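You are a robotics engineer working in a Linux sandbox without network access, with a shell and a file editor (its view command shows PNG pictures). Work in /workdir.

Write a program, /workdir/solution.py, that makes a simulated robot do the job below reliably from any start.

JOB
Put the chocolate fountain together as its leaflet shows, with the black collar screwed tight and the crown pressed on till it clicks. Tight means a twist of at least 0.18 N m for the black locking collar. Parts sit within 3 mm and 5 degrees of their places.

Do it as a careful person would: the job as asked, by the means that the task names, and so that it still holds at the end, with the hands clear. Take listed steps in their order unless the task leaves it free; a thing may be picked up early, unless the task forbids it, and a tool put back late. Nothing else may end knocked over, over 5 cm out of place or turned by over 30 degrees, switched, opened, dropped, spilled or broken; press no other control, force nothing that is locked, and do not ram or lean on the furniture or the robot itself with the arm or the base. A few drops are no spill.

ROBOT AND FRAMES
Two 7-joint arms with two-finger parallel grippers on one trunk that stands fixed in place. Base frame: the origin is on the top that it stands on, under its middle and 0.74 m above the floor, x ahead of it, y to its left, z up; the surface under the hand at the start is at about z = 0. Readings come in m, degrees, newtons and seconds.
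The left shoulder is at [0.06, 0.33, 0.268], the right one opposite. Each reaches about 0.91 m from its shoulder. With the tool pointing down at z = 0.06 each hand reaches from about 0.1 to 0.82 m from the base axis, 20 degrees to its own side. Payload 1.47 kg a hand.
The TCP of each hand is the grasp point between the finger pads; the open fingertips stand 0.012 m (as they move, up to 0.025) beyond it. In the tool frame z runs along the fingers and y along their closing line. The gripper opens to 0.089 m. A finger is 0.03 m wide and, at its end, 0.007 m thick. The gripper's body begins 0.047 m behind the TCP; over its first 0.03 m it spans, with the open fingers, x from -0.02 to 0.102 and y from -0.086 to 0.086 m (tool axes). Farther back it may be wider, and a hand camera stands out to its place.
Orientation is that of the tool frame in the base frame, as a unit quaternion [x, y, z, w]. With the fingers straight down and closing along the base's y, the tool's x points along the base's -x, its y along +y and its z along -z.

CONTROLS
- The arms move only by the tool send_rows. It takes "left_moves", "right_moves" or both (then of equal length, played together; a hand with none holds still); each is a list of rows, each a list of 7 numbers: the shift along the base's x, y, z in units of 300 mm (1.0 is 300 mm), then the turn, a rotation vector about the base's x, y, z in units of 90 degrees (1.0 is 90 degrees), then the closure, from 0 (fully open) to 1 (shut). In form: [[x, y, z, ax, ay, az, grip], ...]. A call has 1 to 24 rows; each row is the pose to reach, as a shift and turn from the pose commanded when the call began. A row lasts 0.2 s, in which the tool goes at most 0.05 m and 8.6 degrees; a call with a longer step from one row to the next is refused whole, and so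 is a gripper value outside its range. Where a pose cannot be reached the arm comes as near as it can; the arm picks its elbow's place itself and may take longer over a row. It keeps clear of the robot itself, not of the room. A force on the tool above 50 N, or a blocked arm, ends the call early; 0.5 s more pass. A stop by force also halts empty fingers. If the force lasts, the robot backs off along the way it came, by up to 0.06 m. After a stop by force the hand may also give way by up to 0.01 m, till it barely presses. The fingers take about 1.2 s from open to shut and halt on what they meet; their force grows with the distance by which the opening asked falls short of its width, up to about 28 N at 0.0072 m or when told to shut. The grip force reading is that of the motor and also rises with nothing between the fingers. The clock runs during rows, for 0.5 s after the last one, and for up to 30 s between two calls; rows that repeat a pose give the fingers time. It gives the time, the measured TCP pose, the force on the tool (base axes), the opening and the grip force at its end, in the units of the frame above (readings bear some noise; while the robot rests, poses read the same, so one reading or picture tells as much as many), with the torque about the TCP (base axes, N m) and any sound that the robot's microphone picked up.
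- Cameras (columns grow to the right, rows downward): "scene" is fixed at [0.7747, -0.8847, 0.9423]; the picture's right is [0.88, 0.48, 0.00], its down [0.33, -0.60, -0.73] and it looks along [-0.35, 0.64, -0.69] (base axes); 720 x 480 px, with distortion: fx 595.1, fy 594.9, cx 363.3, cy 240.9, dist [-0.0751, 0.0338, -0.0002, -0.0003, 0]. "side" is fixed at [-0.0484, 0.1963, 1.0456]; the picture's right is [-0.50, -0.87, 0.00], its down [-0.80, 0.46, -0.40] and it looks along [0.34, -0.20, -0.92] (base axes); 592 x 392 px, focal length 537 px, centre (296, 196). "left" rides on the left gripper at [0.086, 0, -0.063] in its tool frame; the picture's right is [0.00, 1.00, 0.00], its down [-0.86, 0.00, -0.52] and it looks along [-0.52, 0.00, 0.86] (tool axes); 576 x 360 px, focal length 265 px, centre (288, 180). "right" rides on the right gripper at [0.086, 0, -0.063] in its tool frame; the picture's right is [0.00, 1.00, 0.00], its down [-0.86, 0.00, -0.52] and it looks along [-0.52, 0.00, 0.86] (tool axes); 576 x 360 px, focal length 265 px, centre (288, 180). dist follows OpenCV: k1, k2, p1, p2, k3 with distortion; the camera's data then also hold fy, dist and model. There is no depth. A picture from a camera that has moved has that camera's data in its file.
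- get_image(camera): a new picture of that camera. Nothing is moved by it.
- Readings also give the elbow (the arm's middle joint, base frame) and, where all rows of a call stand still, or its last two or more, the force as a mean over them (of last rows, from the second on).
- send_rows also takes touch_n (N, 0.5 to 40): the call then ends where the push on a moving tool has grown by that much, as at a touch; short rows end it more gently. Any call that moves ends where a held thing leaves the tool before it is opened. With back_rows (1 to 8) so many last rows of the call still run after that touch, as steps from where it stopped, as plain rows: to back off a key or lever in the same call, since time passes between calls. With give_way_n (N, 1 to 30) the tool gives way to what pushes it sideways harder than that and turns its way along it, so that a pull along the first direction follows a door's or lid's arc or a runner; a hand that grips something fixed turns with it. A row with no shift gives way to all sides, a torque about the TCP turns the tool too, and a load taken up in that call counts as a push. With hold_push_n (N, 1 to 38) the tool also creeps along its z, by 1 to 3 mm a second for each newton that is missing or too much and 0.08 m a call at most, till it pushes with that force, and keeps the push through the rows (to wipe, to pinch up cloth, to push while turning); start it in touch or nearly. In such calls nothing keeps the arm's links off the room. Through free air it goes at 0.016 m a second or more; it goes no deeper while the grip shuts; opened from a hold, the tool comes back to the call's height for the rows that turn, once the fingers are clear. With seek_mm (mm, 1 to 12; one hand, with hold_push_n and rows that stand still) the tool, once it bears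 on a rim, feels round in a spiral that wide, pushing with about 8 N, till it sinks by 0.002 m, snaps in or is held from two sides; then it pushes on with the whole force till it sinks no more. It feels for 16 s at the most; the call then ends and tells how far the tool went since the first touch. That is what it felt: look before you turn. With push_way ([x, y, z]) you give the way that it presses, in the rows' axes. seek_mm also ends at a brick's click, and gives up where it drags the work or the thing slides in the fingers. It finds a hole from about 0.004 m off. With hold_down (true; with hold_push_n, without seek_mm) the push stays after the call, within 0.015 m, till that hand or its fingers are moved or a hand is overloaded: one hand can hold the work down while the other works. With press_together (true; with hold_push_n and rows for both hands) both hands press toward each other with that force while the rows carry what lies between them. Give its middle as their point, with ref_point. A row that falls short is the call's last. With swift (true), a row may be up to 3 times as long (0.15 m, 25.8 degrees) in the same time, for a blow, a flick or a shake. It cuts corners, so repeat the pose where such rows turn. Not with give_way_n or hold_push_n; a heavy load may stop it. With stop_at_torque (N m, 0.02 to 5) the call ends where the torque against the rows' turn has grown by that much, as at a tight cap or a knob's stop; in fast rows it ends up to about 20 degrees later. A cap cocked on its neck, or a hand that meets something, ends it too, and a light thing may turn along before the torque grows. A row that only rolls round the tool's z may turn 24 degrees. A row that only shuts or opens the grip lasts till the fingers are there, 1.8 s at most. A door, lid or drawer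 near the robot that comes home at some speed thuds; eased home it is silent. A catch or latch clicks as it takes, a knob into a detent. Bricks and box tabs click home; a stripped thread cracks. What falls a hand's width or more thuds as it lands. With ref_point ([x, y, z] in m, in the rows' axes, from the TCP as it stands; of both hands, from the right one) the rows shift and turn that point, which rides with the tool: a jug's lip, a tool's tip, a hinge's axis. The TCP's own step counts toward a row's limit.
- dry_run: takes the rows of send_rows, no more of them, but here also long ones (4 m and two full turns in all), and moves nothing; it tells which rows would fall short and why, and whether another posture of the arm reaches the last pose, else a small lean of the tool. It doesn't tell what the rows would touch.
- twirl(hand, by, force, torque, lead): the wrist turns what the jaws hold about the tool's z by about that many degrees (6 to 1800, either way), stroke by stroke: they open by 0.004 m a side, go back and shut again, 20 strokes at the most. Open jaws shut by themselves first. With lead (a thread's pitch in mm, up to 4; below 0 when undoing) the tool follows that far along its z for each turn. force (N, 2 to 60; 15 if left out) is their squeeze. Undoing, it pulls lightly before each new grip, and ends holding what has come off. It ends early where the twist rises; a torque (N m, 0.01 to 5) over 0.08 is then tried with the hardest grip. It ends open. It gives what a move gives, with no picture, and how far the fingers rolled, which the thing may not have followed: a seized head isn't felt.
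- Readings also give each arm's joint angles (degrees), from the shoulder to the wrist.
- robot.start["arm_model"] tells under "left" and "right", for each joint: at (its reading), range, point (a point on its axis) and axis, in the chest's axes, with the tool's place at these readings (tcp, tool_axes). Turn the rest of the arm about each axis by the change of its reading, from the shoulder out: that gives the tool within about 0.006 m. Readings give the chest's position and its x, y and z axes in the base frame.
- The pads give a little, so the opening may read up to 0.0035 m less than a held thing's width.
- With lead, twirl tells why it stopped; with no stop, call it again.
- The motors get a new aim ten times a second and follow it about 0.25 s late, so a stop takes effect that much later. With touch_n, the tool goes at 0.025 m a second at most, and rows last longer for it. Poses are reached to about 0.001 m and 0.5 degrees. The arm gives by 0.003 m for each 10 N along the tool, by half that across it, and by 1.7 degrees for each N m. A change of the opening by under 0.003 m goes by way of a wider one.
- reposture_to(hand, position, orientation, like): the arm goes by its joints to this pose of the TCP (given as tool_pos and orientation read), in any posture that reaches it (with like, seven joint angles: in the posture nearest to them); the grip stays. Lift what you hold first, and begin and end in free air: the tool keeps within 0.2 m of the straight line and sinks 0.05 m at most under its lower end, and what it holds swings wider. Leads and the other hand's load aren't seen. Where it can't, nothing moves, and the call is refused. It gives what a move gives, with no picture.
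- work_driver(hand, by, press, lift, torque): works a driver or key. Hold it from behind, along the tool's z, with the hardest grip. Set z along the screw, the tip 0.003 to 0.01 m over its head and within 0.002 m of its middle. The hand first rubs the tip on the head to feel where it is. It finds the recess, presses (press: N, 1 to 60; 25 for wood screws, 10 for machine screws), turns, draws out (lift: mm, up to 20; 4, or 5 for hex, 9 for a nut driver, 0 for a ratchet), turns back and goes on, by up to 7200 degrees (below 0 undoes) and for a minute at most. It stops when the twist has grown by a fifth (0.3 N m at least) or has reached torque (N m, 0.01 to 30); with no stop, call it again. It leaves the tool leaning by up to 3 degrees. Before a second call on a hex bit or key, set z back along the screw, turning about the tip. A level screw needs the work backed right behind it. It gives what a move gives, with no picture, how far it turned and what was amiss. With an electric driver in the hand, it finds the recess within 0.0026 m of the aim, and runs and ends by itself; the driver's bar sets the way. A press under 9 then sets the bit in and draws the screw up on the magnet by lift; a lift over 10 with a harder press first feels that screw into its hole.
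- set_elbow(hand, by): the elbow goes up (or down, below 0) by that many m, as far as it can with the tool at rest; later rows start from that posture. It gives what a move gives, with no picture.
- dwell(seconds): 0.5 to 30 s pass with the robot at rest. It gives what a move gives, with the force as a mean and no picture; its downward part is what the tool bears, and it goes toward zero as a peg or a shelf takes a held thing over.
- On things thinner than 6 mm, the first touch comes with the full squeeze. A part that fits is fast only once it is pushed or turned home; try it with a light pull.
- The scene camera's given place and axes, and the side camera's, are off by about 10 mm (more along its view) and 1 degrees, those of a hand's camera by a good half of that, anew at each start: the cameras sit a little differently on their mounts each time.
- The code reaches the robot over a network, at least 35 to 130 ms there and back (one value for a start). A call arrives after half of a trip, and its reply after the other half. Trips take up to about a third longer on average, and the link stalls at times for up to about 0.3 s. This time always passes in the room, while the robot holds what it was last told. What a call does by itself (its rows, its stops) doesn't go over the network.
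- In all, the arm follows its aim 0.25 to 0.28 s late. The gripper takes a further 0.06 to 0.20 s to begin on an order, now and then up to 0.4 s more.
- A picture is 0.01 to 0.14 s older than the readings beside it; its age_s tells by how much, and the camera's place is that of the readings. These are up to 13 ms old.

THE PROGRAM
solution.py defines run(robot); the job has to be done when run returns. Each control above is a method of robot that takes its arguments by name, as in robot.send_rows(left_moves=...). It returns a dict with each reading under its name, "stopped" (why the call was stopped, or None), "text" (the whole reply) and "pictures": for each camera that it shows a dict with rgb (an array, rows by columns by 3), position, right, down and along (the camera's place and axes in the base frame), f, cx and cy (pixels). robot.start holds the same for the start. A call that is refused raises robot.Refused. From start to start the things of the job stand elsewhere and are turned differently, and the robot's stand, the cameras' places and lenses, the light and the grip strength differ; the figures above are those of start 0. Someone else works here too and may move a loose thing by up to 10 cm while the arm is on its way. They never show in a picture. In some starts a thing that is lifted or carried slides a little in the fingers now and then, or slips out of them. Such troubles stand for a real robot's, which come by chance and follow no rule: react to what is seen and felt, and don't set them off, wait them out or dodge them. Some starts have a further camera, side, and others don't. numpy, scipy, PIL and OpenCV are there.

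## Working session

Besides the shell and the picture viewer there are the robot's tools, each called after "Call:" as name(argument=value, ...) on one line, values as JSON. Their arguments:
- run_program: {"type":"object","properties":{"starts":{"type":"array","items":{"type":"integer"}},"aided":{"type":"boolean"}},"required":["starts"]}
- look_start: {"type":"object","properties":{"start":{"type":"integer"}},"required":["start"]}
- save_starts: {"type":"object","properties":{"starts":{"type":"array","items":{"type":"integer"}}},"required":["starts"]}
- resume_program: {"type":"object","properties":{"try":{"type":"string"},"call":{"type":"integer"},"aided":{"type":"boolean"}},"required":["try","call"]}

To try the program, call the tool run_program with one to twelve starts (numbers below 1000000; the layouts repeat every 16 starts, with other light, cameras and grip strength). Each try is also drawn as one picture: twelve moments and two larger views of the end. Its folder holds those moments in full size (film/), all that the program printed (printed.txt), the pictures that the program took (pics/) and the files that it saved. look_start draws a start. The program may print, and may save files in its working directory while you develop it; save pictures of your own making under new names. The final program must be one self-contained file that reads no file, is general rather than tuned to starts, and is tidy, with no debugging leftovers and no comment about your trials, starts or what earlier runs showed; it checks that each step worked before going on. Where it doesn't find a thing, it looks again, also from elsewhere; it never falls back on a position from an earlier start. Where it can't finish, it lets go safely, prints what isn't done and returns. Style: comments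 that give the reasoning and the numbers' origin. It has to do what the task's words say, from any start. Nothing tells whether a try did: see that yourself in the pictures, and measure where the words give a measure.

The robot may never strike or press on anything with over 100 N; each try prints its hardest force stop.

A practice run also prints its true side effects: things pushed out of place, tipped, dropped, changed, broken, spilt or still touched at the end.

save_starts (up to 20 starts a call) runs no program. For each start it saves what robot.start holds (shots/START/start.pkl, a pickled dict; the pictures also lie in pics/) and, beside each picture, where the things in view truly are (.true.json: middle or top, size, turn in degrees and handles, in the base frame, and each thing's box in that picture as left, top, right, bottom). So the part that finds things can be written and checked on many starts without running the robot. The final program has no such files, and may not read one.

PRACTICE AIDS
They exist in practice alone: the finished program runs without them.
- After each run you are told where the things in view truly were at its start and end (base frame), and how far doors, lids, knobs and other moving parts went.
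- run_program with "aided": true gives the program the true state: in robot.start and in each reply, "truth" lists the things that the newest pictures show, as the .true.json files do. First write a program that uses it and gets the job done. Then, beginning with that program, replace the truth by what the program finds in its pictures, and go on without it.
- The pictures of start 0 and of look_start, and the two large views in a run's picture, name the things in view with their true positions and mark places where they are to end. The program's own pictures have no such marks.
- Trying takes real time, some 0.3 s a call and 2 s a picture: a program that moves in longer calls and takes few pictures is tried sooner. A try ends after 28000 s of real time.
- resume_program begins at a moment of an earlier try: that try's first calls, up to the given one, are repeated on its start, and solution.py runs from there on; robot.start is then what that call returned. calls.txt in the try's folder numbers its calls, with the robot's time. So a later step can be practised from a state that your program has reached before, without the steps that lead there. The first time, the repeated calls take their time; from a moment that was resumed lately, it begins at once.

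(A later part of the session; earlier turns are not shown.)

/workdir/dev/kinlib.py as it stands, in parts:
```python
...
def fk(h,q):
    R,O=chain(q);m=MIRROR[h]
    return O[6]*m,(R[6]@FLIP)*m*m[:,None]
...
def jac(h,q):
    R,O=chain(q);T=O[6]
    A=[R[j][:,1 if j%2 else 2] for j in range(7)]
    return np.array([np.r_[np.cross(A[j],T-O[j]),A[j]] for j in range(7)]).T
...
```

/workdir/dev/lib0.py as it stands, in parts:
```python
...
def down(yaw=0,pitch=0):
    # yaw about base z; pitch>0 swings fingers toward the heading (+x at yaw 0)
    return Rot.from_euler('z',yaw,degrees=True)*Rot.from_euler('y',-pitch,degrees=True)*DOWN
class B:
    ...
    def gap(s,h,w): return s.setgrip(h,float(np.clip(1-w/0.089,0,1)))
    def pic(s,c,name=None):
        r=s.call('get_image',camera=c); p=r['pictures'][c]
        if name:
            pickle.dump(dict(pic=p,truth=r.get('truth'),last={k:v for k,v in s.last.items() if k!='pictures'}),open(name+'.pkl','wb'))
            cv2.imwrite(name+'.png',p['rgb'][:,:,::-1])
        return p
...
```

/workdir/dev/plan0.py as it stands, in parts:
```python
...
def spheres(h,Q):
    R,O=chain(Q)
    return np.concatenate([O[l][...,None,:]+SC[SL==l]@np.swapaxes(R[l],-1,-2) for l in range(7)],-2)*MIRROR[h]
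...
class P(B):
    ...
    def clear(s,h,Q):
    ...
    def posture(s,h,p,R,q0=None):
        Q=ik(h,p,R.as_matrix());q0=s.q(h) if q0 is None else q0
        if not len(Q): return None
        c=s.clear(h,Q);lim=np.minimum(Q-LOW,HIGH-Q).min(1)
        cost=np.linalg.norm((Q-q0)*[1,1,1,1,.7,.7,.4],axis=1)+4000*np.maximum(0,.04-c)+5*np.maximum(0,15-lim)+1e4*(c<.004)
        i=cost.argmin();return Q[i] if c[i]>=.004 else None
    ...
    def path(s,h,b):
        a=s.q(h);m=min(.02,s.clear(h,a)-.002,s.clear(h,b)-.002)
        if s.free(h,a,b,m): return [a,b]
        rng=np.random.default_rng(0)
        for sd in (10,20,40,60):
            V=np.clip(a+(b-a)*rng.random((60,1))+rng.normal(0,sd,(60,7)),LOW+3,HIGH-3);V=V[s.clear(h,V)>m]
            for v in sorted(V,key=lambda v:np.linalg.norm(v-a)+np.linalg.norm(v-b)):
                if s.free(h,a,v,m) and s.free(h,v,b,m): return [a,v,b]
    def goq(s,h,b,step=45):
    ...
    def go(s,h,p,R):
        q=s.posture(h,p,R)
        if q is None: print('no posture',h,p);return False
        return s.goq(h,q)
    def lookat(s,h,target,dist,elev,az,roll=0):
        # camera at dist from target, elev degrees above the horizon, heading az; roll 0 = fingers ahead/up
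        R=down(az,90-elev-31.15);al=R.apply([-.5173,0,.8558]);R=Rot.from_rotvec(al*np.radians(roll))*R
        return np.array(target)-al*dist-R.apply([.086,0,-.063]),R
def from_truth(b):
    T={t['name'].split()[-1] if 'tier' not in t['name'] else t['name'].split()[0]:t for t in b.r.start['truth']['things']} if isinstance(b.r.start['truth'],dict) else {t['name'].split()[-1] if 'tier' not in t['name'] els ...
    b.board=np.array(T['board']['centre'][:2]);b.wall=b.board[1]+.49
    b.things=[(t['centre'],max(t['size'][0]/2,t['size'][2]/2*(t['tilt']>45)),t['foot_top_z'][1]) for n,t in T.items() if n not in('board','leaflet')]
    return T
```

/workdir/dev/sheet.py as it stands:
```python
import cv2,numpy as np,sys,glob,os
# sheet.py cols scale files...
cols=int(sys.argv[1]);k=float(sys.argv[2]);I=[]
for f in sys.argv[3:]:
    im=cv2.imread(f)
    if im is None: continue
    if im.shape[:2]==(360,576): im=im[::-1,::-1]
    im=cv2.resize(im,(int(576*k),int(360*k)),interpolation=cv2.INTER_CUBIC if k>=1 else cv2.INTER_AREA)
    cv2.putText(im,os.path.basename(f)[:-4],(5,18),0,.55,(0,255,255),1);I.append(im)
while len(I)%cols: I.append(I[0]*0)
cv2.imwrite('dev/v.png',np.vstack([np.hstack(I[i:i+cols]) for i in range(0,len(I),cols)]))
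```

View /workdir/dev/v.png

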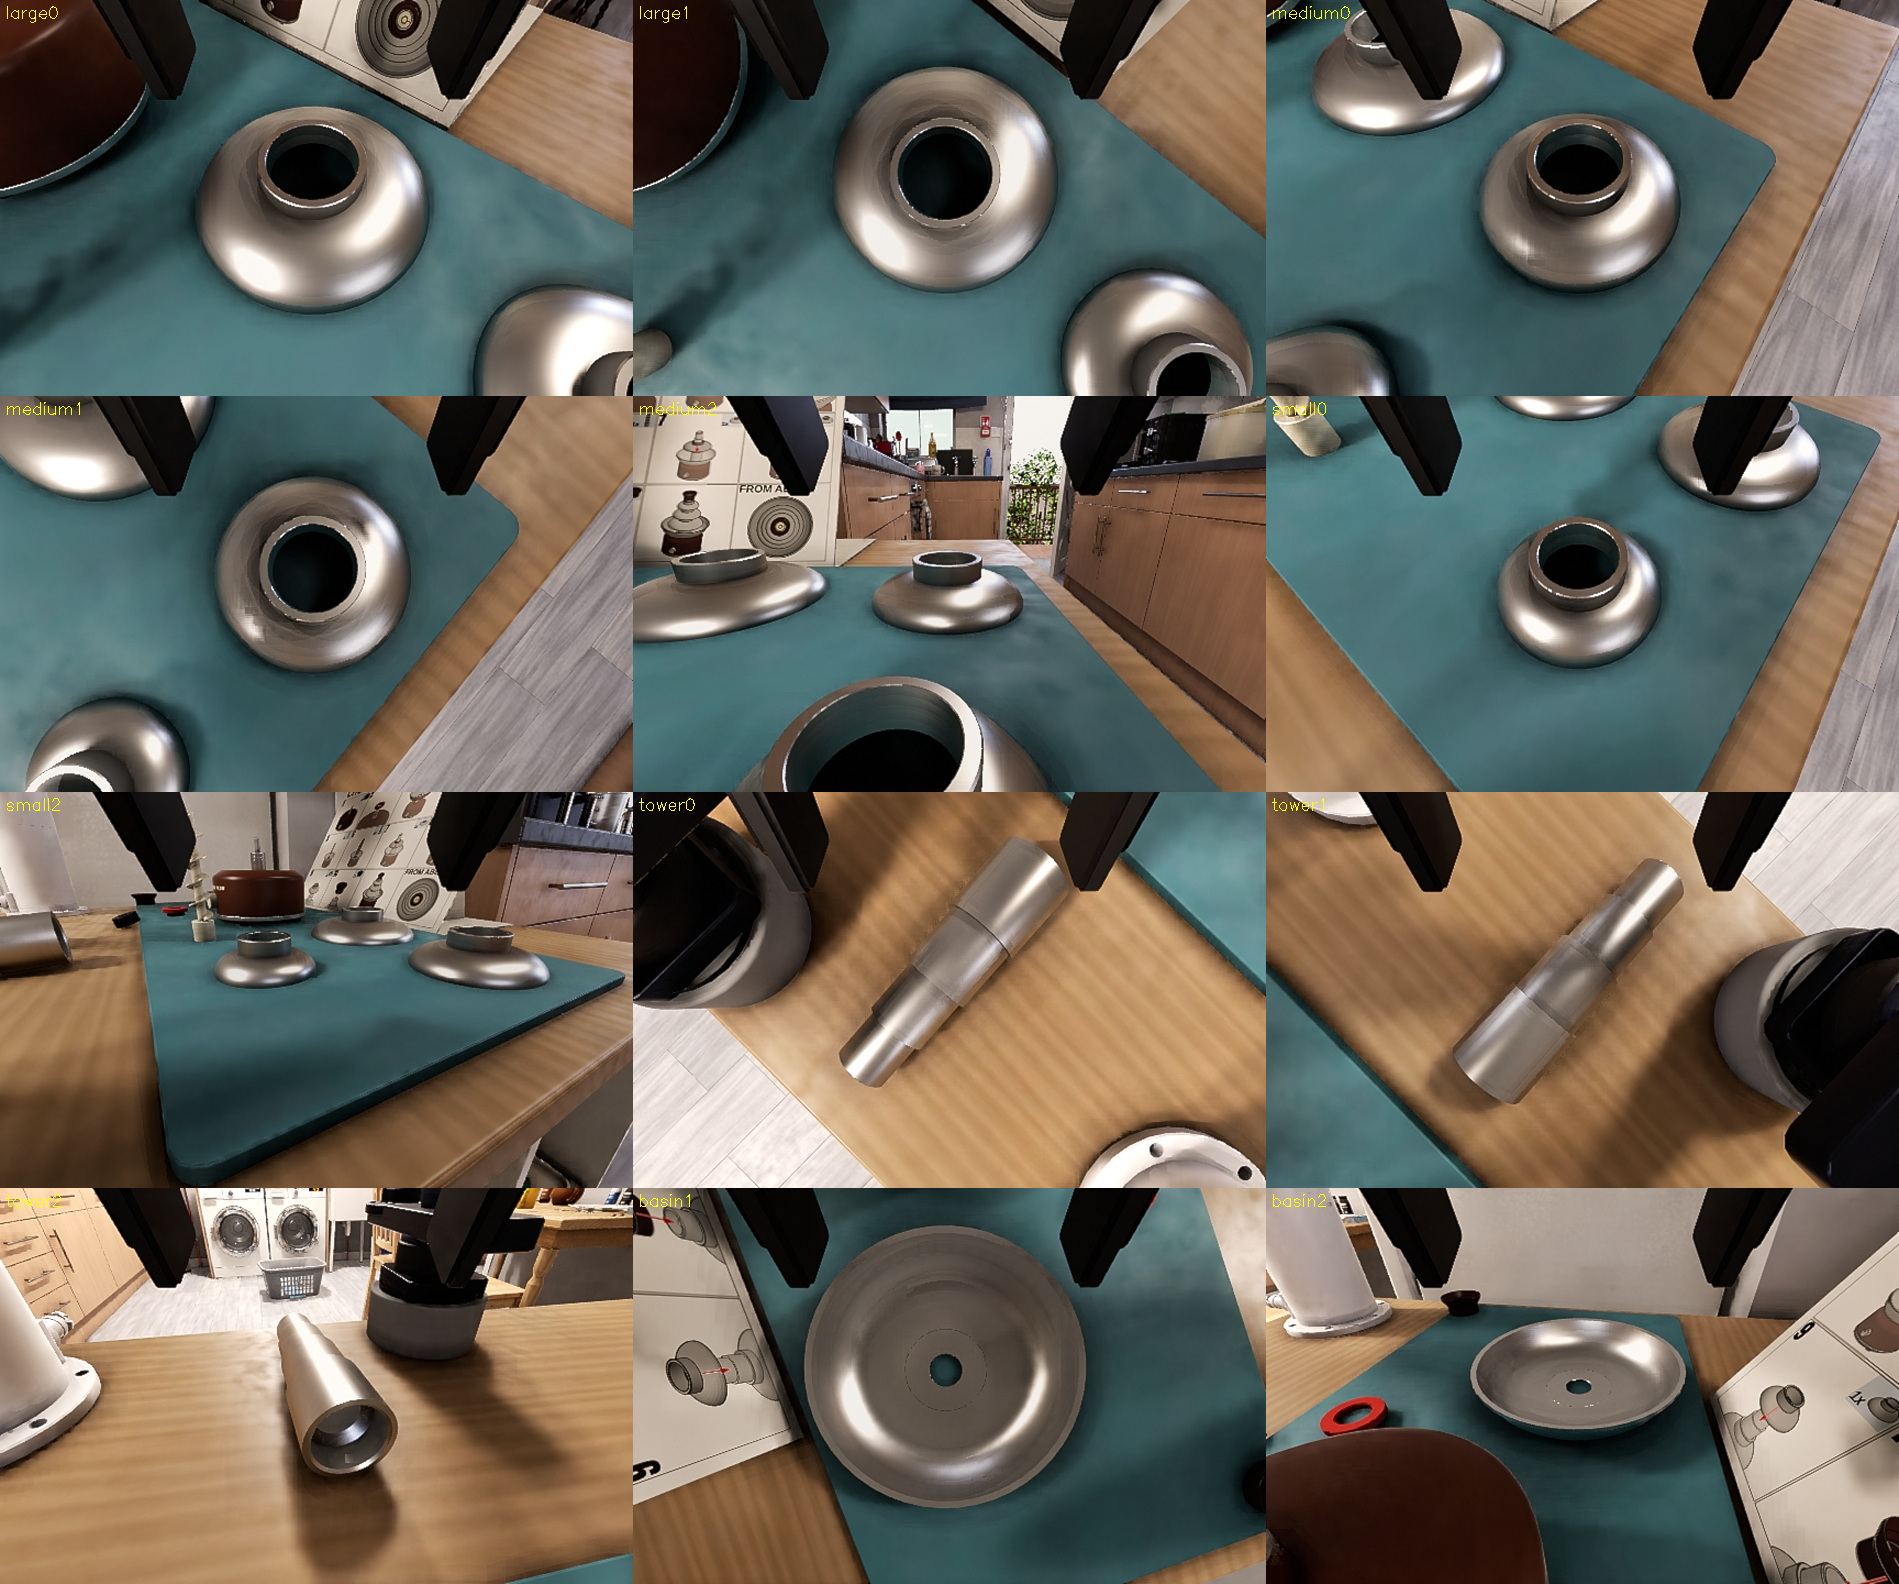

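```bash
cd /workdir; cat > dev/cal0.py <<'E'
import pickle,glob,sys,numpy as np,cv2,itertools
from scipy.spatial.transform import Rotation as Rot
from scipy.optimize import least_squares
np.set_printoptions(precision=4,suppress=True,linewidth=160)
F=sorted(glob.glob(sys.argv[1]+'/*.pkl'));D=[pickle.load(open(f,'rb')) for f in F]
def axes(p):
    u,_,v=np.linalg.svd(np.stack([p['right'],p['down'],p['along']],1));return u@v
h='right'
for f,d in zip(F,D):
    p=d['pic'];R=Rot.from_quat(d['last'][h+'_orientation']).as_matrix();A=axes(p)
    print(f.split('/')[-1],R.T@(p['position']-d['last'][h+'_tool_pos'])*1000,Rot.from_matrix(R.T@A).as_euler('xyz',degrees=True))
sift=cv2.SIFT_create(contrastThreshold=.02);K=[]
for d in D:
    g=cv2.cvtColor(d['pic']['rgb'],cv2.COLOR_RGB2GRAY);m=np.full(g.shape,255,np.uint8);m[255:,100:205]=0;m[255:,365:470]=0;m[300:,60:520]=0
    k,de=sift.detectAndCompute(g,m);K.append((np.array([x.pt for x in k])-.25,de))
As=np.array([axes(d['pic']) for d in D]);Ps=np.array([d['pic']['position'] for d in D])
def rays(x,i,uv):
    n=(uv-[288+x[7],180+x[8]])/(264.7+x[6]);n=n*(1+x[9]*(n*n).sum(1))[:,None]
    d=np.c_[n,np.ones(len(n))]@Rot.from_rotvec(x[3:6]/1000).as_matrix().T
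    d=np.einsum('nij,nj->ni',As[i],d);return Ps[i]+As[i]@(x[:3]/1000),d/np.linalg.norm(d,axis=1)[:,None]
def res(x,M,full=False):
    a,u=rays(x,M[:,0].astype(int),M[:,2:4]);b,v=rays(x,M[:,1].astype(int),M[:,4:6])
    n=np.cross(u,v);nn=np.linalg.norm(n,axis=1);w=b-a
    s=(np.cross(w,v)*n).sum(1)/nn**2;t=(np.cross(w,u)*n).sum(1)/nn**2
    e=(w*n).sum(1)/nn/np.hypot(s,t)*265
    return (e,s,t,a+u*s[:,None]) if full else e
M=[];bf=cv2.BFMatcher()
for i,j in itertools.combinations(range(len(D)),2):
    m=[a for a,b in bf.knnMatch(K[i][1],K[j][1],k=2) if a.distance<.7*b.distance]
    if len(m)>=8: M+=[[i,j,*K[i][0][a.queryIdx],*K[j][0][a.trainIdx]] for a in m]
M=np.array(M);x=np.zeros(10);e,s,t,X=res(x,M,True);M=M[(s>.05)&(t>.05)&(np.abs(e)<12)];print(len(M))
for free in (6,10):
  x=np.zeros(10)
  for sc in (3,1,.4):
    r=least_squares(lambda y:res(np.r_[y,np.zeros(10-free)],M),x[:free],loss='cauchy',f_scale=sc);x[:free]=r.x
  e=res(x,M);print(x,np.median(np.abs(e)),(np.abs(e)<.5).mean(),np.sqrt(np.diag(np.linalg.inv(r.jac.T@r.jac)))*.3)
E
python3 dev/cal0.py runs/004_start0
```

```text
auger0.pkl [ 86.233   -0.7034 -63.3674] [-31.1446   0.071   89.942 ]
auger1.pkl [ 86.1643  -0.0859 -63.3749] [-31.1091   0.0685  90.0822]
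auger2.pkl [ 86.2148  -0.3248 -63.0549] [-31.1376  -0.0807  89.8908]
base0.pkl [ 86.167   -0.6458 -63.1551] [-31.14     0.1138  89.9637]
base1.pkl [ 86.032    0.3034 -63.8276] [-30.9105  -0.1358  89.9318]
base2.pkl [ 85.8806  -0.1964 -63.488 ] [-31.1755  -0.064   89.992 ]
base3.pkl [ 86.0358  -0.4078 -62.7271] [-31.1515   0.0951  89.9418]
basin0.pkl [ 86.2644  -0.3    -63.0043] [-31.1481   0.0378  89.9182]
basin1.pkl [ 86.4791  -0.1866 -63.2482] [-31.1023   0.0611  89.8415]
basin2.pkl [ 86.2356  -0.4812 -63.4007] [-31.1375   0.1111  89.8301]
collar0.pkl [ 86.7471  -0.5501 -63.1513] [-31.1458  -0.0896  90.0012]
collar1.pkl [ 85.9679  -0.4871 -63.466 ] [-31.1166  -0.0635  90.1245]
collar2.pkl [ 86.0761  -0.557  -62.9318] [-31.1946   0.0625  89.7936]
large0.pkl [ 86.3107  -0.2198 -62.9338] [-31.1532  -0.0687  89.8641]
large1.pkl [ 86.0661   0.2181 -63.243 ] [-31.1348  -0.1031  89.9397]
medium0.pkl [ 85.7579  -0.2676 -63.1028] [-31.1731  -0.0807  89.8589]
medium1.pkl [ 85.9237  -0.41   -63.248 ] [-31.1027   0.0085  89.9171]
medium2.pkl [ 85.8003  -0.4691 -62.9355] [-31.1293   0.072   89.8985]
ring0.pkl [ 86.3508  -0.3659 -62.7474] [-31.0729  -0.0798  89.8022]
ring1.pkl [ 86.2192  -0.1819 -62.9463] [-31.0942  -0.0691  89.9618]
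ring2.pkl [ 86.2285  -0.1867 -63.2407] [-31.1361  -0.0211  89.9638]
small0.pkl [ 85.912   -0.5146 -63.3059] [-31.1697  -0.0593  89.909 ]
small1.pkl [ 86.0361  -0.3366 -63.3667] [-31.042   -0.0889  89.8538]
small2.pkl [ 86.306   -0.5722 -63.3075] [-31.1301   0.0883  89.9561]
tower0.pkl [ 86.0738  -0.4634 -63.4811] [-31.0423  -0.0636  89.8982]
tower1.pkl [ 86.1765   0.1629 -63.392 ] [-31.0952   0.0049  89.9238]
tower2.pkl [ 86.5145  -0.0779 -63.6398] [-31.0564  -0.0004  89.9475]
454
[-0.322  -9.6007  2.6491  4.1321 -8.0692  4.5043  0.      0.      0.      0.    ] 0.21594973155109098 0.6541850220264317 [0.1964 0.2396 0.2281 1.0424 0.6953 0.3932]
[-0.2312 -9.6075  1.4752  3.1658 -8.699   4.4664  2.0363  0.0096  0.2221  0.0023] 0.19867152891425488 0.6585903083700441 [0.2568 0.2735 0.3704 1.4487 0.841  0.4398 0.4936 0.3998 0.3635 0.0012]
```

```bash
cd /workdir; cat > dev/meas.py <<'E'
import pickle,sys,numpy as np,cv2
from scipy.spatial.transform import Rotation as Rot
CAL={'right':np.array([-0.322,-9.6007,2.6491,4.1321,-8.0692,4.5043])/1000}
def load(f,h='right'):
    d=pickle.load(open(f,'rb'));p=d['pic'];u,_,v=np.linalg.svd(np.stack([p['right'],p['down'],p['along']],1));A=u@v;x=CAL[h]
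    return p['rgb'],p['position']+A@x[:3],A@Rot.from_rotvec(x[3:]).as_matrix()
def pr(c,X):
    d=(X-c[1])@c[2];return d[...,:2]/d[...,2:]*264.7+[288,180]
def side(f,o,ax,rr,z0,z1,k,gam=.7,h='right'):
    c=load(f,h);o=np.array(o,float);ax=np.array(ax,float);ax/=np.linalg.norm(ax);e=np.cross(o-c[1],ax);e/=np.linalg.norm(e)
    rs=np.arange(-rr,rr,1/k);zs=np.arange(z1,z0,-1/k)
    uv=pr(c,o+(rs[None,:,None]*e+zs[:,None,None]*ax)/1000).astype('f')
    im=cv2.remap(c[0][:,:,::-1],uv[...,0],uv[...,1],cv2.INTER_CUBIC);im=np.uint8(255*(im/255)**gam)
    for z in range(int(np.ceil(z0/5))*5,z1,5):
        y=int((z1-z)*k);cv2.line(im,(0,y),(10,y),(0,255,255));cv2.putText(im,str(z),(12,y+4),0,.4,(0,255,255))
        for r in range(-(rr//5)*5,rr,5): cv2.circle(im,(int((r+rr)*k),y),1,(255,0,255) if r%10==0 else (0,255,0),-1)
    return im
def show(I):
    H=max(i.shape[0] for i in I);cv2.imwrite('dev/v.png',np.hstack([np.pad(i,((0,H-i.shape[0]),(0,4),(0,0))) for i in I]))
def radial(f,c3,r0,r1,h='right'):
    c=load(f,h);a=np.linspace(0,2*np.pi,180,endpoint=False);rs=np.arange(r0,r1,.25)
    def prof(c3):
        X=np.array(c3)+np.stack([rs[:,None]*np.cos(a),rs[:,None]*np.sin(a),0*rs[:,None]*a],-1)/1000;uv=pr(c,X).astype('f')
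        im=cv2.remap(c[0].astype('f'),uv[...,0],uv[...,1],cv2.INTER_CUBIC);return np.median(np.linalg.norm(np.gradient(im,axis=0),axis=-1),1)
    best=max(((prof(np.add(c3,[dx/1000,dy/1000,0]))**2).sum(),dx,dy) for dx in np.arange(-1.5,1.6,.25) for dy in np.arange(-1.5,1.6,.25))
    g=prof(np.add(c3,[best[1]/1000,best[2]/1000,0]))
    print(f,best[1:],[(float(rs[i]),round(float(g[i]),1)) for i in range(1,len(g)-1) if g[i]>g[i-1] and g[i]>g[i+1] and g[i]>2])
E
python3 - <<'E'
import sys;sys.path.insert(0,'dev')
from meas import *
R='runs/004_start0/'
show([side(R+'base3.pkl',(.38,.002,0),(0,0,1),25,70,135,10),side(R+'auger1.pkl',(.275,-.108,0),(0,0,1),20,0,145,7),side(R+'auger0.pkl',(.275,-.108,0),(0,0,1),20,0,145,7),side(R+'tower1.pkl',(.075,-.118,.0215),(np.sin(np.radians(91+90))-1,0,-.07),30,-85,85,6),side(R+'tower0.pkl',(.075,-.118,.0215),(-1,0,-.07),30,-85,85,6)])
radial(R+'ring1.pkl',(.27,.127,.022),5,26)
radial(R+'ring0.pkl',(.27,.127,.022),5,26)
radial(R+'large1.pkl',(.45,-.173,.040),15,35)
radial(R+'large0.pkl',(.45,-.173,.040),15,35)
radial(R+'medium1.pkl',(.445,-.326,.039),15,35)
radial(R+'medium0.pkl',(.445,-.326,.039),15,35)
radial(R+'small1.pkl',(.294,-.249,.037),12,30)
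radial(R+'small0.pkl',(.294,-.249,.037),12,30)
radial(R+'basin1.pkl',(.43,.202,.042),70,95)
radial(R+'basin1.pkl',(.43,.202,.012),5,35)
radial(R+'base2.pkl',(.38,.002,.109),2,15)
radial(R+'auger2.pkl',(.275,-.108,.137),2,15)
E
```

```text
runs/004_start0/ring1.pkl (np.float64(0.0), np.float64(-0.25)) [(6.25, 4.4), (7.0, 4.0), (8.75, 3.3), (11.5, 27.1), (12.75, 14.8), (20.75, 30.4)]
runs/004_start0/ring0.pkl (np.float64(-0.25), np.float64(-0.5)) [(6.25, 4.2), (7.5, 3.5), (8.25, 3.6), (8.75, 3.6), (9.5, 3.4), (11.75, 28.7), (20.75, 31.5)]
runs/004_start0/large1.pkl (np.float64(0.25), np.float64(0.0)) [(20.25, 3.9), (21.5, 74.0), (25.25, 31.3), (26.5, 3.9), (28.0, 2.5), (28.75, 2.3), (29.25, 2.6), (30.25, 6.0), (30.75, 4.7), (32.0, 2.3), (33.0, 2.6), (33.75, 2.0)]
runs/004_start0/large0.pkl (np.float64(0.0), np.float64(-0.25)) [(21.25, 53.7), (25.25, 16.9), (27.5, 3.3), (28.5, 3.1), (30.5, 4.1), (31.75, 2.6), (32.5, 2.3), (33.5, 2.9)]
runs/004_start0/medium1.pkl (np.float64(0.5), np.float64(-0.25)) [(18.75, 80.3), (22.75, 38.8), (25.0, 2.8), (25.5, 3.0), (26.0, 3.0), (26.75, 3.5), (28.0, 8.7), (29.25, 2.9), (31.0, 3.1), (31.5, 3.1), (32.5, 4.3), (33.75, 4.6)]
runs/004_start0/medium0.pkl (np.float64(0.0), np.float64(-0.25)) [(18.75, 52.9), (22.5, 18.0), (26.0, 4.5), (26.5, 5.2), (27.0, 5.2), (27.5, 6.0), (28.5, 3.9), (29.0, 4.2), (33.0, 2.1)]
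runs/004_start0/small1.pkl (np.float64(1.5), np.float64(0.5)) []
runs/004_start0/small0.pkl (np.float64(0.75), np.float64(-1.5)) []
runs/004_start0/basin1.pkl (np.float64(0.25), np.float64(0.0)) [(70.75, 2.3), (83.25, 9.3), (87.75, 30.4), (88.75, 3.9)]
runs/004_start0/basin1.pkl (np.float64(0.25), np.float64(0.0)) [(6.5, 3.0), (7.25, 2.7), (8.25, 2.1), (10.5, 4.2), (11.75, 28.9), (29.0, 9.4), (30.0, 9.2)]
runs/004_start0/base2.pkl (np.float64(0.0), np.float64(-0.75)) [(2.5, 3.1), (4.75, 19.9), (6.0, 13.4), (7.0, 5.1), (8.0, 3.0), (9.0, 4.2), (9.5, 4.3)]
runs/004_start0/auger2.pkl (np.float64(-1.0), np.float64(-1.5)) [(3.75, 6.4), (5.0, 3.8), (6.0, 6.0), (7.0, 3.7), (8.5, 2.5), (10.25, 72.5)]
```

View /workdir/dev/v.png

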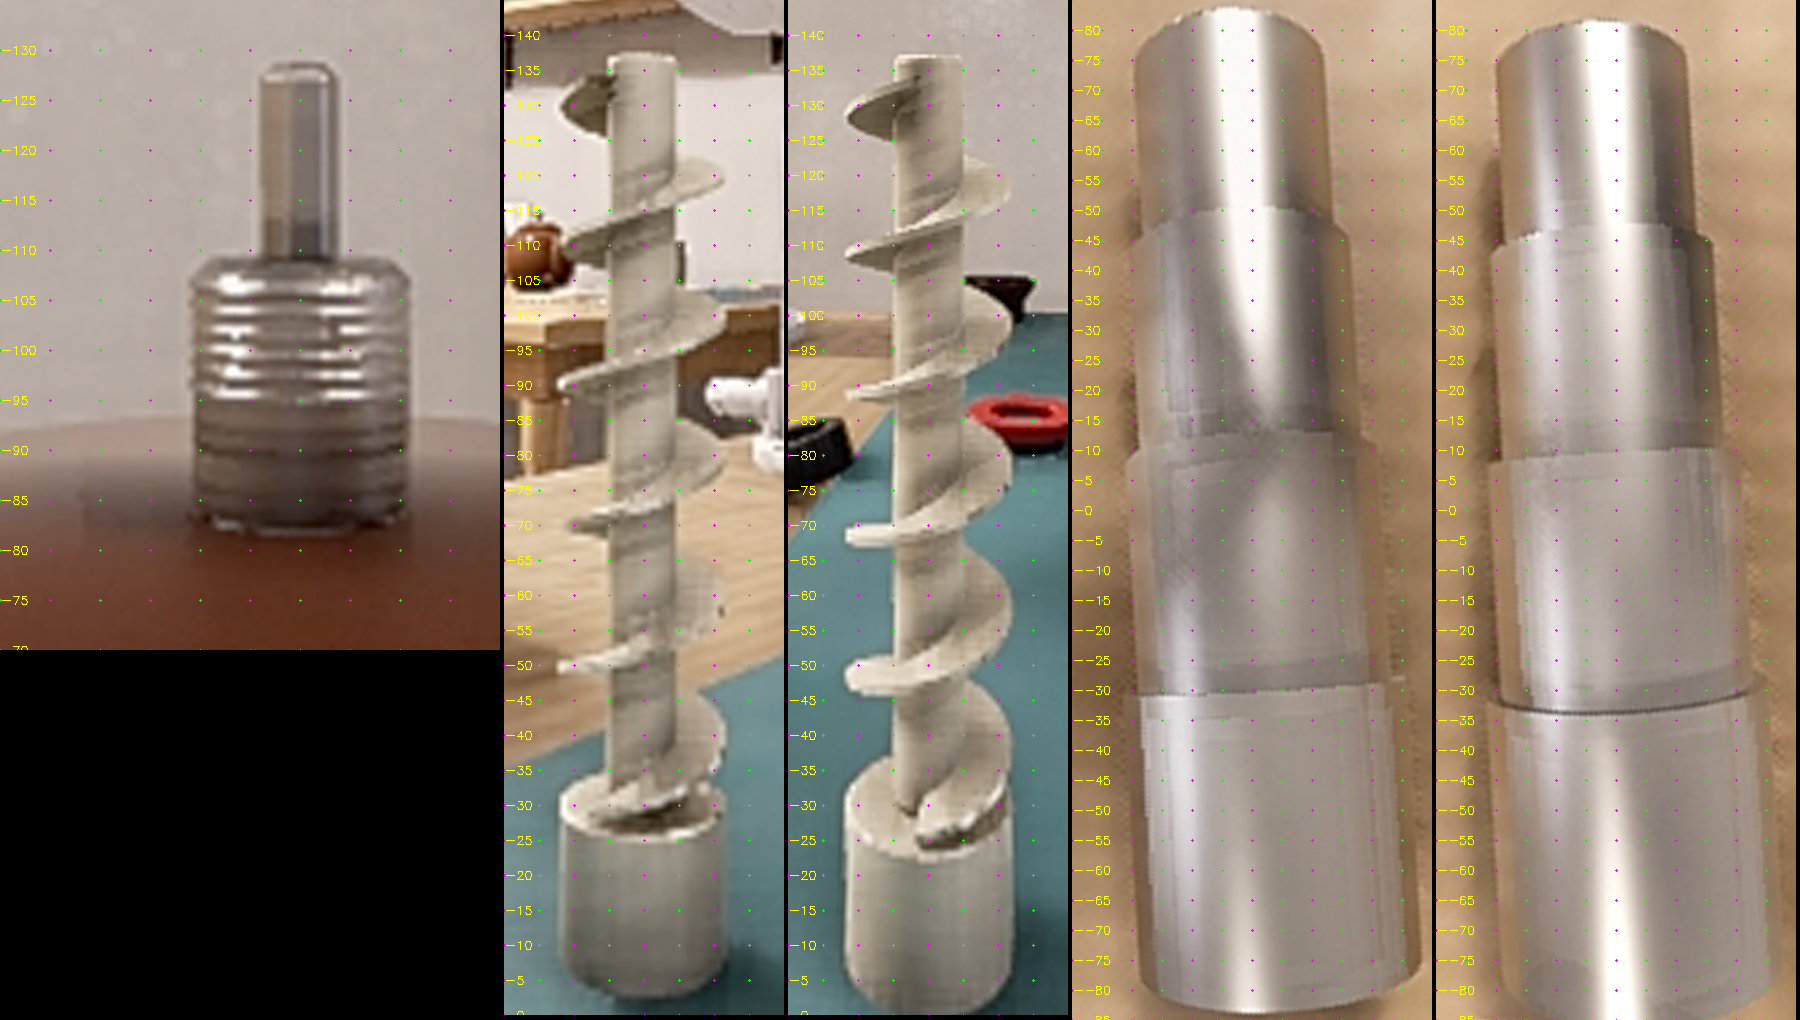

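```bash
cd /workdir; python3 - <<'E'
s=open('dev/plan0.py').read()
s=s.replace("+1e4*(c<.004)","+1e4*(c<.004)+3*np.maximum(0,np.abs(Q[:,2])-70)+3*np.maximum(0,np.abs(Q[:,4])-100)+10*np.maximum(0,Q[:,3]-155)")
s+='''
def view(b,h,name,c,d,el,az,roll=0):
    for dd in (0,.03,.06,.1):
        for da in (0,20,-20,45,-45):
          for dr in (0,180):
            p,R=b.lookat(h,c,d+dd,el,az+da,roll+dr)
            q=b.posture(h,p,R)
            if q is not None and b.clear(h,q)>.012 and b.path(h,q) is not None and b.goq(h,q):
                print(name,dd,da,dr,np.round(q));return b.pic(h,name)
    print('no view',name)
PARK={'left':np.array([20,-5,5,70,0,100,-150.]),'right':np.array([0,-25,0,100,0,100,-150.])}
'''
open('dev/plan0.py','w').write(s)
E
cat > dev/e3.py <<'E'
def run(robot):
    b=P(robot);T=from_truth(b);t0=time.time()
    for h,sg in (('right',-1),('left',1)):
        o='left' if h=='right' else 'right'
        b.goq(o,PARK[o]);b.show(o)
        c=[b.board[0]+.21,b.board[1]+sg*.06,.11]
        for i,(d,el,az,ro) in enumerate([(.26,60,0,0),(.24,25,0,0),(.25,45,-40*sg,0),(.25,45,0,60),(.25,45,0,-60),(.25,55,25*sg,0)]):
            view(b,h,'cal_%s%d'%(h,i),c,d,el,az,ro)
    h='left'
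    c=T['cup']['centre']
    for i,(d,el,az) in enumerate([(.13,88,90),(.13,55,130),(.16,15,130)]): view(b,h,'crown%d'%i,c,d,el,az)
    view(b,h,'basinL',T['basin']['centre'],.2,12,0)
    b.goq('left',PARK['left'])
    b.go('right',[.36,-.12,.3],down(0))
    view(b,h,'gripA',[.36,-.12,.35],.27,5,-90)
    b.go('right',[.36,-.12,.3],down(90))
    b.pic(h,'gripB')
    b.pic('right','fing89')
    for w in(.06,.04,.02,0):
        b.gap('right',w);b.show('right');b.pic('right','fing%02d'%(w*1000))
        if w in(.04,0): b.pic(h,'gripB%02d'%(w*1000))
    b.go('right',[.36,-.12,.3],down(0));b.pic(h,'gripA00')
    print(time.time()-t0)
E
cat dev/lib0.py dev/kinlib.py dev/plan0.py dev/e3.py > solution.py; python3 -c "
exec(open('solution.py').read())
for h in PARK: print(fk(h,PARK[h]),(spheres(h,PARK[h])[:,1]+SR).max())"
```

```text
(array([0.4595341 , 0.14140302, 0.56057169]), array([[-0.96876023, -0.07167631,  0.23741549],
       [-0.09836136,  0.98985611, -0.1025179 ],
       [-0.22765907, -0.12266778, -0.96598342]])) 0.4323155073293113
(array([ 0.39174596, -0.33      ,  0.4800034 ]), array([[-0.86272992,  0.49809735,  0.08715574],
       [ 0.5       ,  0.8660254 ,  0.        ],
       [-0.07547909,  0.04357787, -0.9961947 ]])) -0.198
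```

Call:
run_program(starts=[0], aided=true)

```text
start 0: the program ran to its end; ended at 159 s after 120 calls; force stops 0; side effects: none; picture: runs/005_start0/film.png
truly, at the start (base frame, m): red sealing ring middle [0.27, 0.127, 0.019], turned -90.0 degrees; steel chocolate basin middle [0.43, 0.202, 0.026], turned -90.0 degrees; cream auger middle [0.275, -0.108, 0.073], turned -90.0 degrees; stepped steel tower middle [0.075, -0.118, 0.021], turned 91.0 degrees; large steel tier middle [0.45, -0.173, 0.025], turned -90.0 degrees; medium steel tier middle [0.445, -0.326, 0.024], turned -90.0 degrees; small steel tier middle [0.3, -0.313, 0.023], turned -90.0 degrees; black locking collar middle [0.195, 0.092, 0.012], turned 161.0 degrees; brown crown cup middle [0.231, 0.368, 0.021], turned -109.0 degrees; chocolate fountain base middle [0.38, 0.002, 0.069], turned -90.0 degrees; chocolate fountain leaflet middle [0.644, 0.002, 0.133], turned -90.0 degrees; teal fountain board middle [0.375, 0.002, 0.011], turned -90.0 degrees
truly, at the end (base frame, m): red sealing ring middle [0.27, 0.127, 0.019], turned -90.0 degrees; steel chocolate basin middle [0.43, 0.202, 0.026], turned -90.0 degrees; cream auger middle [0.275, -0.108, 0.073], turned -90.0 degrees; stepped steel tower middle [0.075, -0.118, 0.021], turned 91.0 degrees; large steel tier middle [0.45, -0.173, 0.025], turned -90.0 degrees; medium steel tier middle [0.445, -0.326, 0.024], turned -90.0 degrees; small steel tier middle [0.3, -0.313, 0.023], turned -90.0 degrees; black locking collar middle [0.195, 0.092, 0.012], turned 161.0 degrees; brown crown cup middle [0.231, 0.368, 0.021], turned -109.0 degrees; chocolate fountain base middle [0.38, 0.002, 0.069], turned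 -90.0 degrees; teal fountain board middle [0.375, 0.002, 0.011], turned -90.0 degrees; chocolate fountain leaflet middle [0.644, 0.002, 0.133], turned -90.0 degrees
0.1 -0.5] None
  rep dt 1.6 [-25.  -2.  48. 120.   8.  49. 159.] [ 17.6   0.6 -17.3  -0.1  -1.2   0.    0.9] [ 0.1  0.  -0.1] None
cal_left2 0 0 0 [-25.  -2.  48. 120.   8.  49. 159.]
cal_left3 0 0 0 [  10.   19.   46.  104.  -51.   80. -156.]
cal_left4 0 0 0 [   4.  -14.   24.  143.   53.   21. -147.]
cal_left5 0 0 0 [  13.   16.   22.   94.  -10.   70. -117.]
crown0 0 0 180 [ -4.  24.  54. 156. 130. -53.   9.]
crown1 0 0 0 [ -7.  -9.  -2. 158. 173. -34. 126.]
  rep dt 5.1 [ -8.  -5.   8. 155. 166. -37.  87.] [ 9.   0.1 -8.5 -0.1 -1.2 -0.4  1.5] [ 0.1 -0.1  0.5] None
  rep dt 1.6 [ -7.  -2.  17. 152. 159. -40.  48.] [ 15.7   0.  -15.2   0.1  -0.7  -0.1   0.8] [ 0.1 -0.3 -0.1] None
  rep dt 1.6 [ -7.   2.  27. 149. 151. -44.   9.] [ 20.1   0.  -20.4  -0.1   0.6   0.2  -0.8] [-0.1 -0.4 -0.4] None
  rep dt 1.5 [ -7.   5.  36. 146. 144. -47. -30.] [ 5.3 -0.1 -5.5 -0.3  0.6  0.  -0.8] [-0.1 -0.3  0.1] None
crown2 0 -45 0 [  -4.   38.   63.  155.  125.  -72. -159.]
  rep dt 1.6 [ -5.  47.  74. 149.  95. -92.  47.] [  7.6 -13.2  -7.8  -0.4   5.7  12.8  -1.7] [-0.1  0.3  0.4] None
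  rep dt 1.6 [ -3.  48.  73. 151.  90. -92.  89.] [ 13.  -18.4 -12.5  -0.4   8.1  18.5  -1.5] [-0.1  0.1  0.2] None
  rep dt 1.6 [ -1.  50.  71. 153.  86. -93. 130.] [ 10.3 -15.9  -9.1   0.1   6.8  16.2   0.3] [-0.3  0.1  0.2] None
basinL 0 20 0 [  0.  52.  69. 155.  81. -93. 171.]
  rep dt 3.3 [ 14.  34.  59. 161.  81. -91. 137.] [10.9 -8.  -9.2  0.2  3.4  9.   1.2] [-0.2  0.2  0.4] None
REFUSED it found no way there; nothing moved [ 27.3  19.   49.5 167.3  79.8 -89.9 101.6] [ 37.9   6.   42.2 173.1  77.7 -92.   66.7] [0.3499 0.1616 0.2155] [0.33426324 0.15960862 0.28684919] clear 0.01775790344034512
every row is in reach
gripA 0 0 0 [ -2. -34.  15. 133.  64.  77.  87.]
 t=144.4 right [ 0.3601 -0.1197  0.3001] rot [-0.2  0.1 90.2] F [0.0, -0.5, -0.6] T [-0.01, -0.02, 0.0] gap 0.0599 gf 0.1 J [8.7, -24.0, 21.9, 126.6, 8.8, 75.9, 116.6] stop None
 t=145.9 right [ 0.3601 -0.1197  0.3001] rot [-0.2  0.1 90.2] F [0.1, -0.4, 0.5] T [0.0, -0.02, -0.01] gap 0.0402 gf 0.1 J [8.7, -24.0, 21.9, 126.6, 8.8, 75.9, 116.6] stop None
 t=147.7 right [ 0.3601 -0.1197  0.3   ] rot [-0.2  0.1 90.2] F [-0.5, -0.7, 0.1] T [0.01, 0.02, -0.02] gap 0.0199 gf 0.1 J [8.7, -24.0, 21.9, 126.6, 8.8, 75.9, 116.6] stop None
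 t=149.1 right [ 0.3601 -0.1197  0.3001] rot [-0.2  0.1 90.2] F [-0.1, 0.0, -0.3] T [0.01, -0.01, -0.01] gap 0.0 gf 23.1 J [8.7, -24.0, 21.9, 126.6, 8.8, 75.9, 116.6] stop None
220.06658840179443
```

```bash
cd /workdir; R=runs/005_start0; python3 dev/sheet.py 3 1.1 $R/crown?.png $R/basinL.png $R/grip*.png $R/fing89.png $R/fing40.png $R/fing00.png; for h in left right; do mkdir -p /tmp/c$h; rm -f /tmp/c$h/*; cp $R/cal_$h*.pkl /tmp/c$h/; sed "s/^h='right'/h='$h'/" dev/cal0.py > /tmp/cal.py; python3 /tmp/cal.py /tmp/c$h; done
```

```text
cal_left0.pkl [ 86.9048   0.4784 -61.6306] [-31.1573  -0.0437  89.8836]
cal_left1.pkl [ 87.1361   0.4688 -62.6909] [-31.0728  -0.0173  89.875 ]
cal_left2.pkl [ 86.9384  -0.0595 -62.5409] [-31.1382   0.0399  89.9154]
cal_left3.pkl [ 86.8969  -0.7489 -61.9827] [-31.1814  -0.0707  89.8472]
cal_left4.pkl [ 86.0268   1.2286 -62.7438] [-31.1831   0.0064  89.949 ]
cal_left5.pkl [ 86.1906   0.3765 -61.8741] [-31.029    0.0496  89.846 ]
922
[-5.3283  1.9528 -5.732  -4.3125 -3.9176 -2.818   0.      0.      0.      0.    ] 0.2038815683299232 0.7993492407809111 [0.2034 0.2093 2.6197 0.7141 0.6599 1.4658]
[ -5.239    2.5569 -13.5177   0.4014   2.1635  -2.315    6.825    1.7592  -0.7327  -0.0453] 0.18856394660278958 0.806941431670282 [0.3761 0.2637 3.4754 1.0632 1.2707 1.494  1.8429 0.5217 0.3764 0.0131]
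cal_right0.pkl [ 85.7748   0.0856 -62.8974] [-31.1134   0.0363  89.9346]
cal_right1.pkl [ 85.9422   0.0314 -62.85  ] [-31.1243   0.0625  89.9584]
cal_right2.pkl [ 85.9874  -0.4387 -63.1413] [-31.0816   0.0802  89.846 ]
cal_right3.pkl [ 86.1541   0.5913 -63.0762] [-31.0486  -0.0464  89.8524]
cal_right4.pkl [ 86.2737   0.1701 -62.8385] [-31.2338  -0.1632  89.8861]
cal_right5.pkl [ 85.8378  -0.0903 -63.2048] [-31.0576  -0.0106  89.8089]
1080
[-0.5738 -9.46   -0.7252  3.0178 -7.1725 -0.9274  0.      0.      0.      0.    ] 0.1724502634242711 0.8064814814814815 [0.1205 0.2059 2.0717 0.6377 0.4133 1.2019]
[-0.7021 -9.8157 -7.8282 -2.0964 -7.0903 -0.3277  5.9704 -0.1558  1.051  -0.0388] 0.16947198647923573 0.8138888888888889 [0.3093 0.2744 2.9778 1.8548 0.8925 1.3369 1.7095 0.4975 0.5174 0.0123]
```

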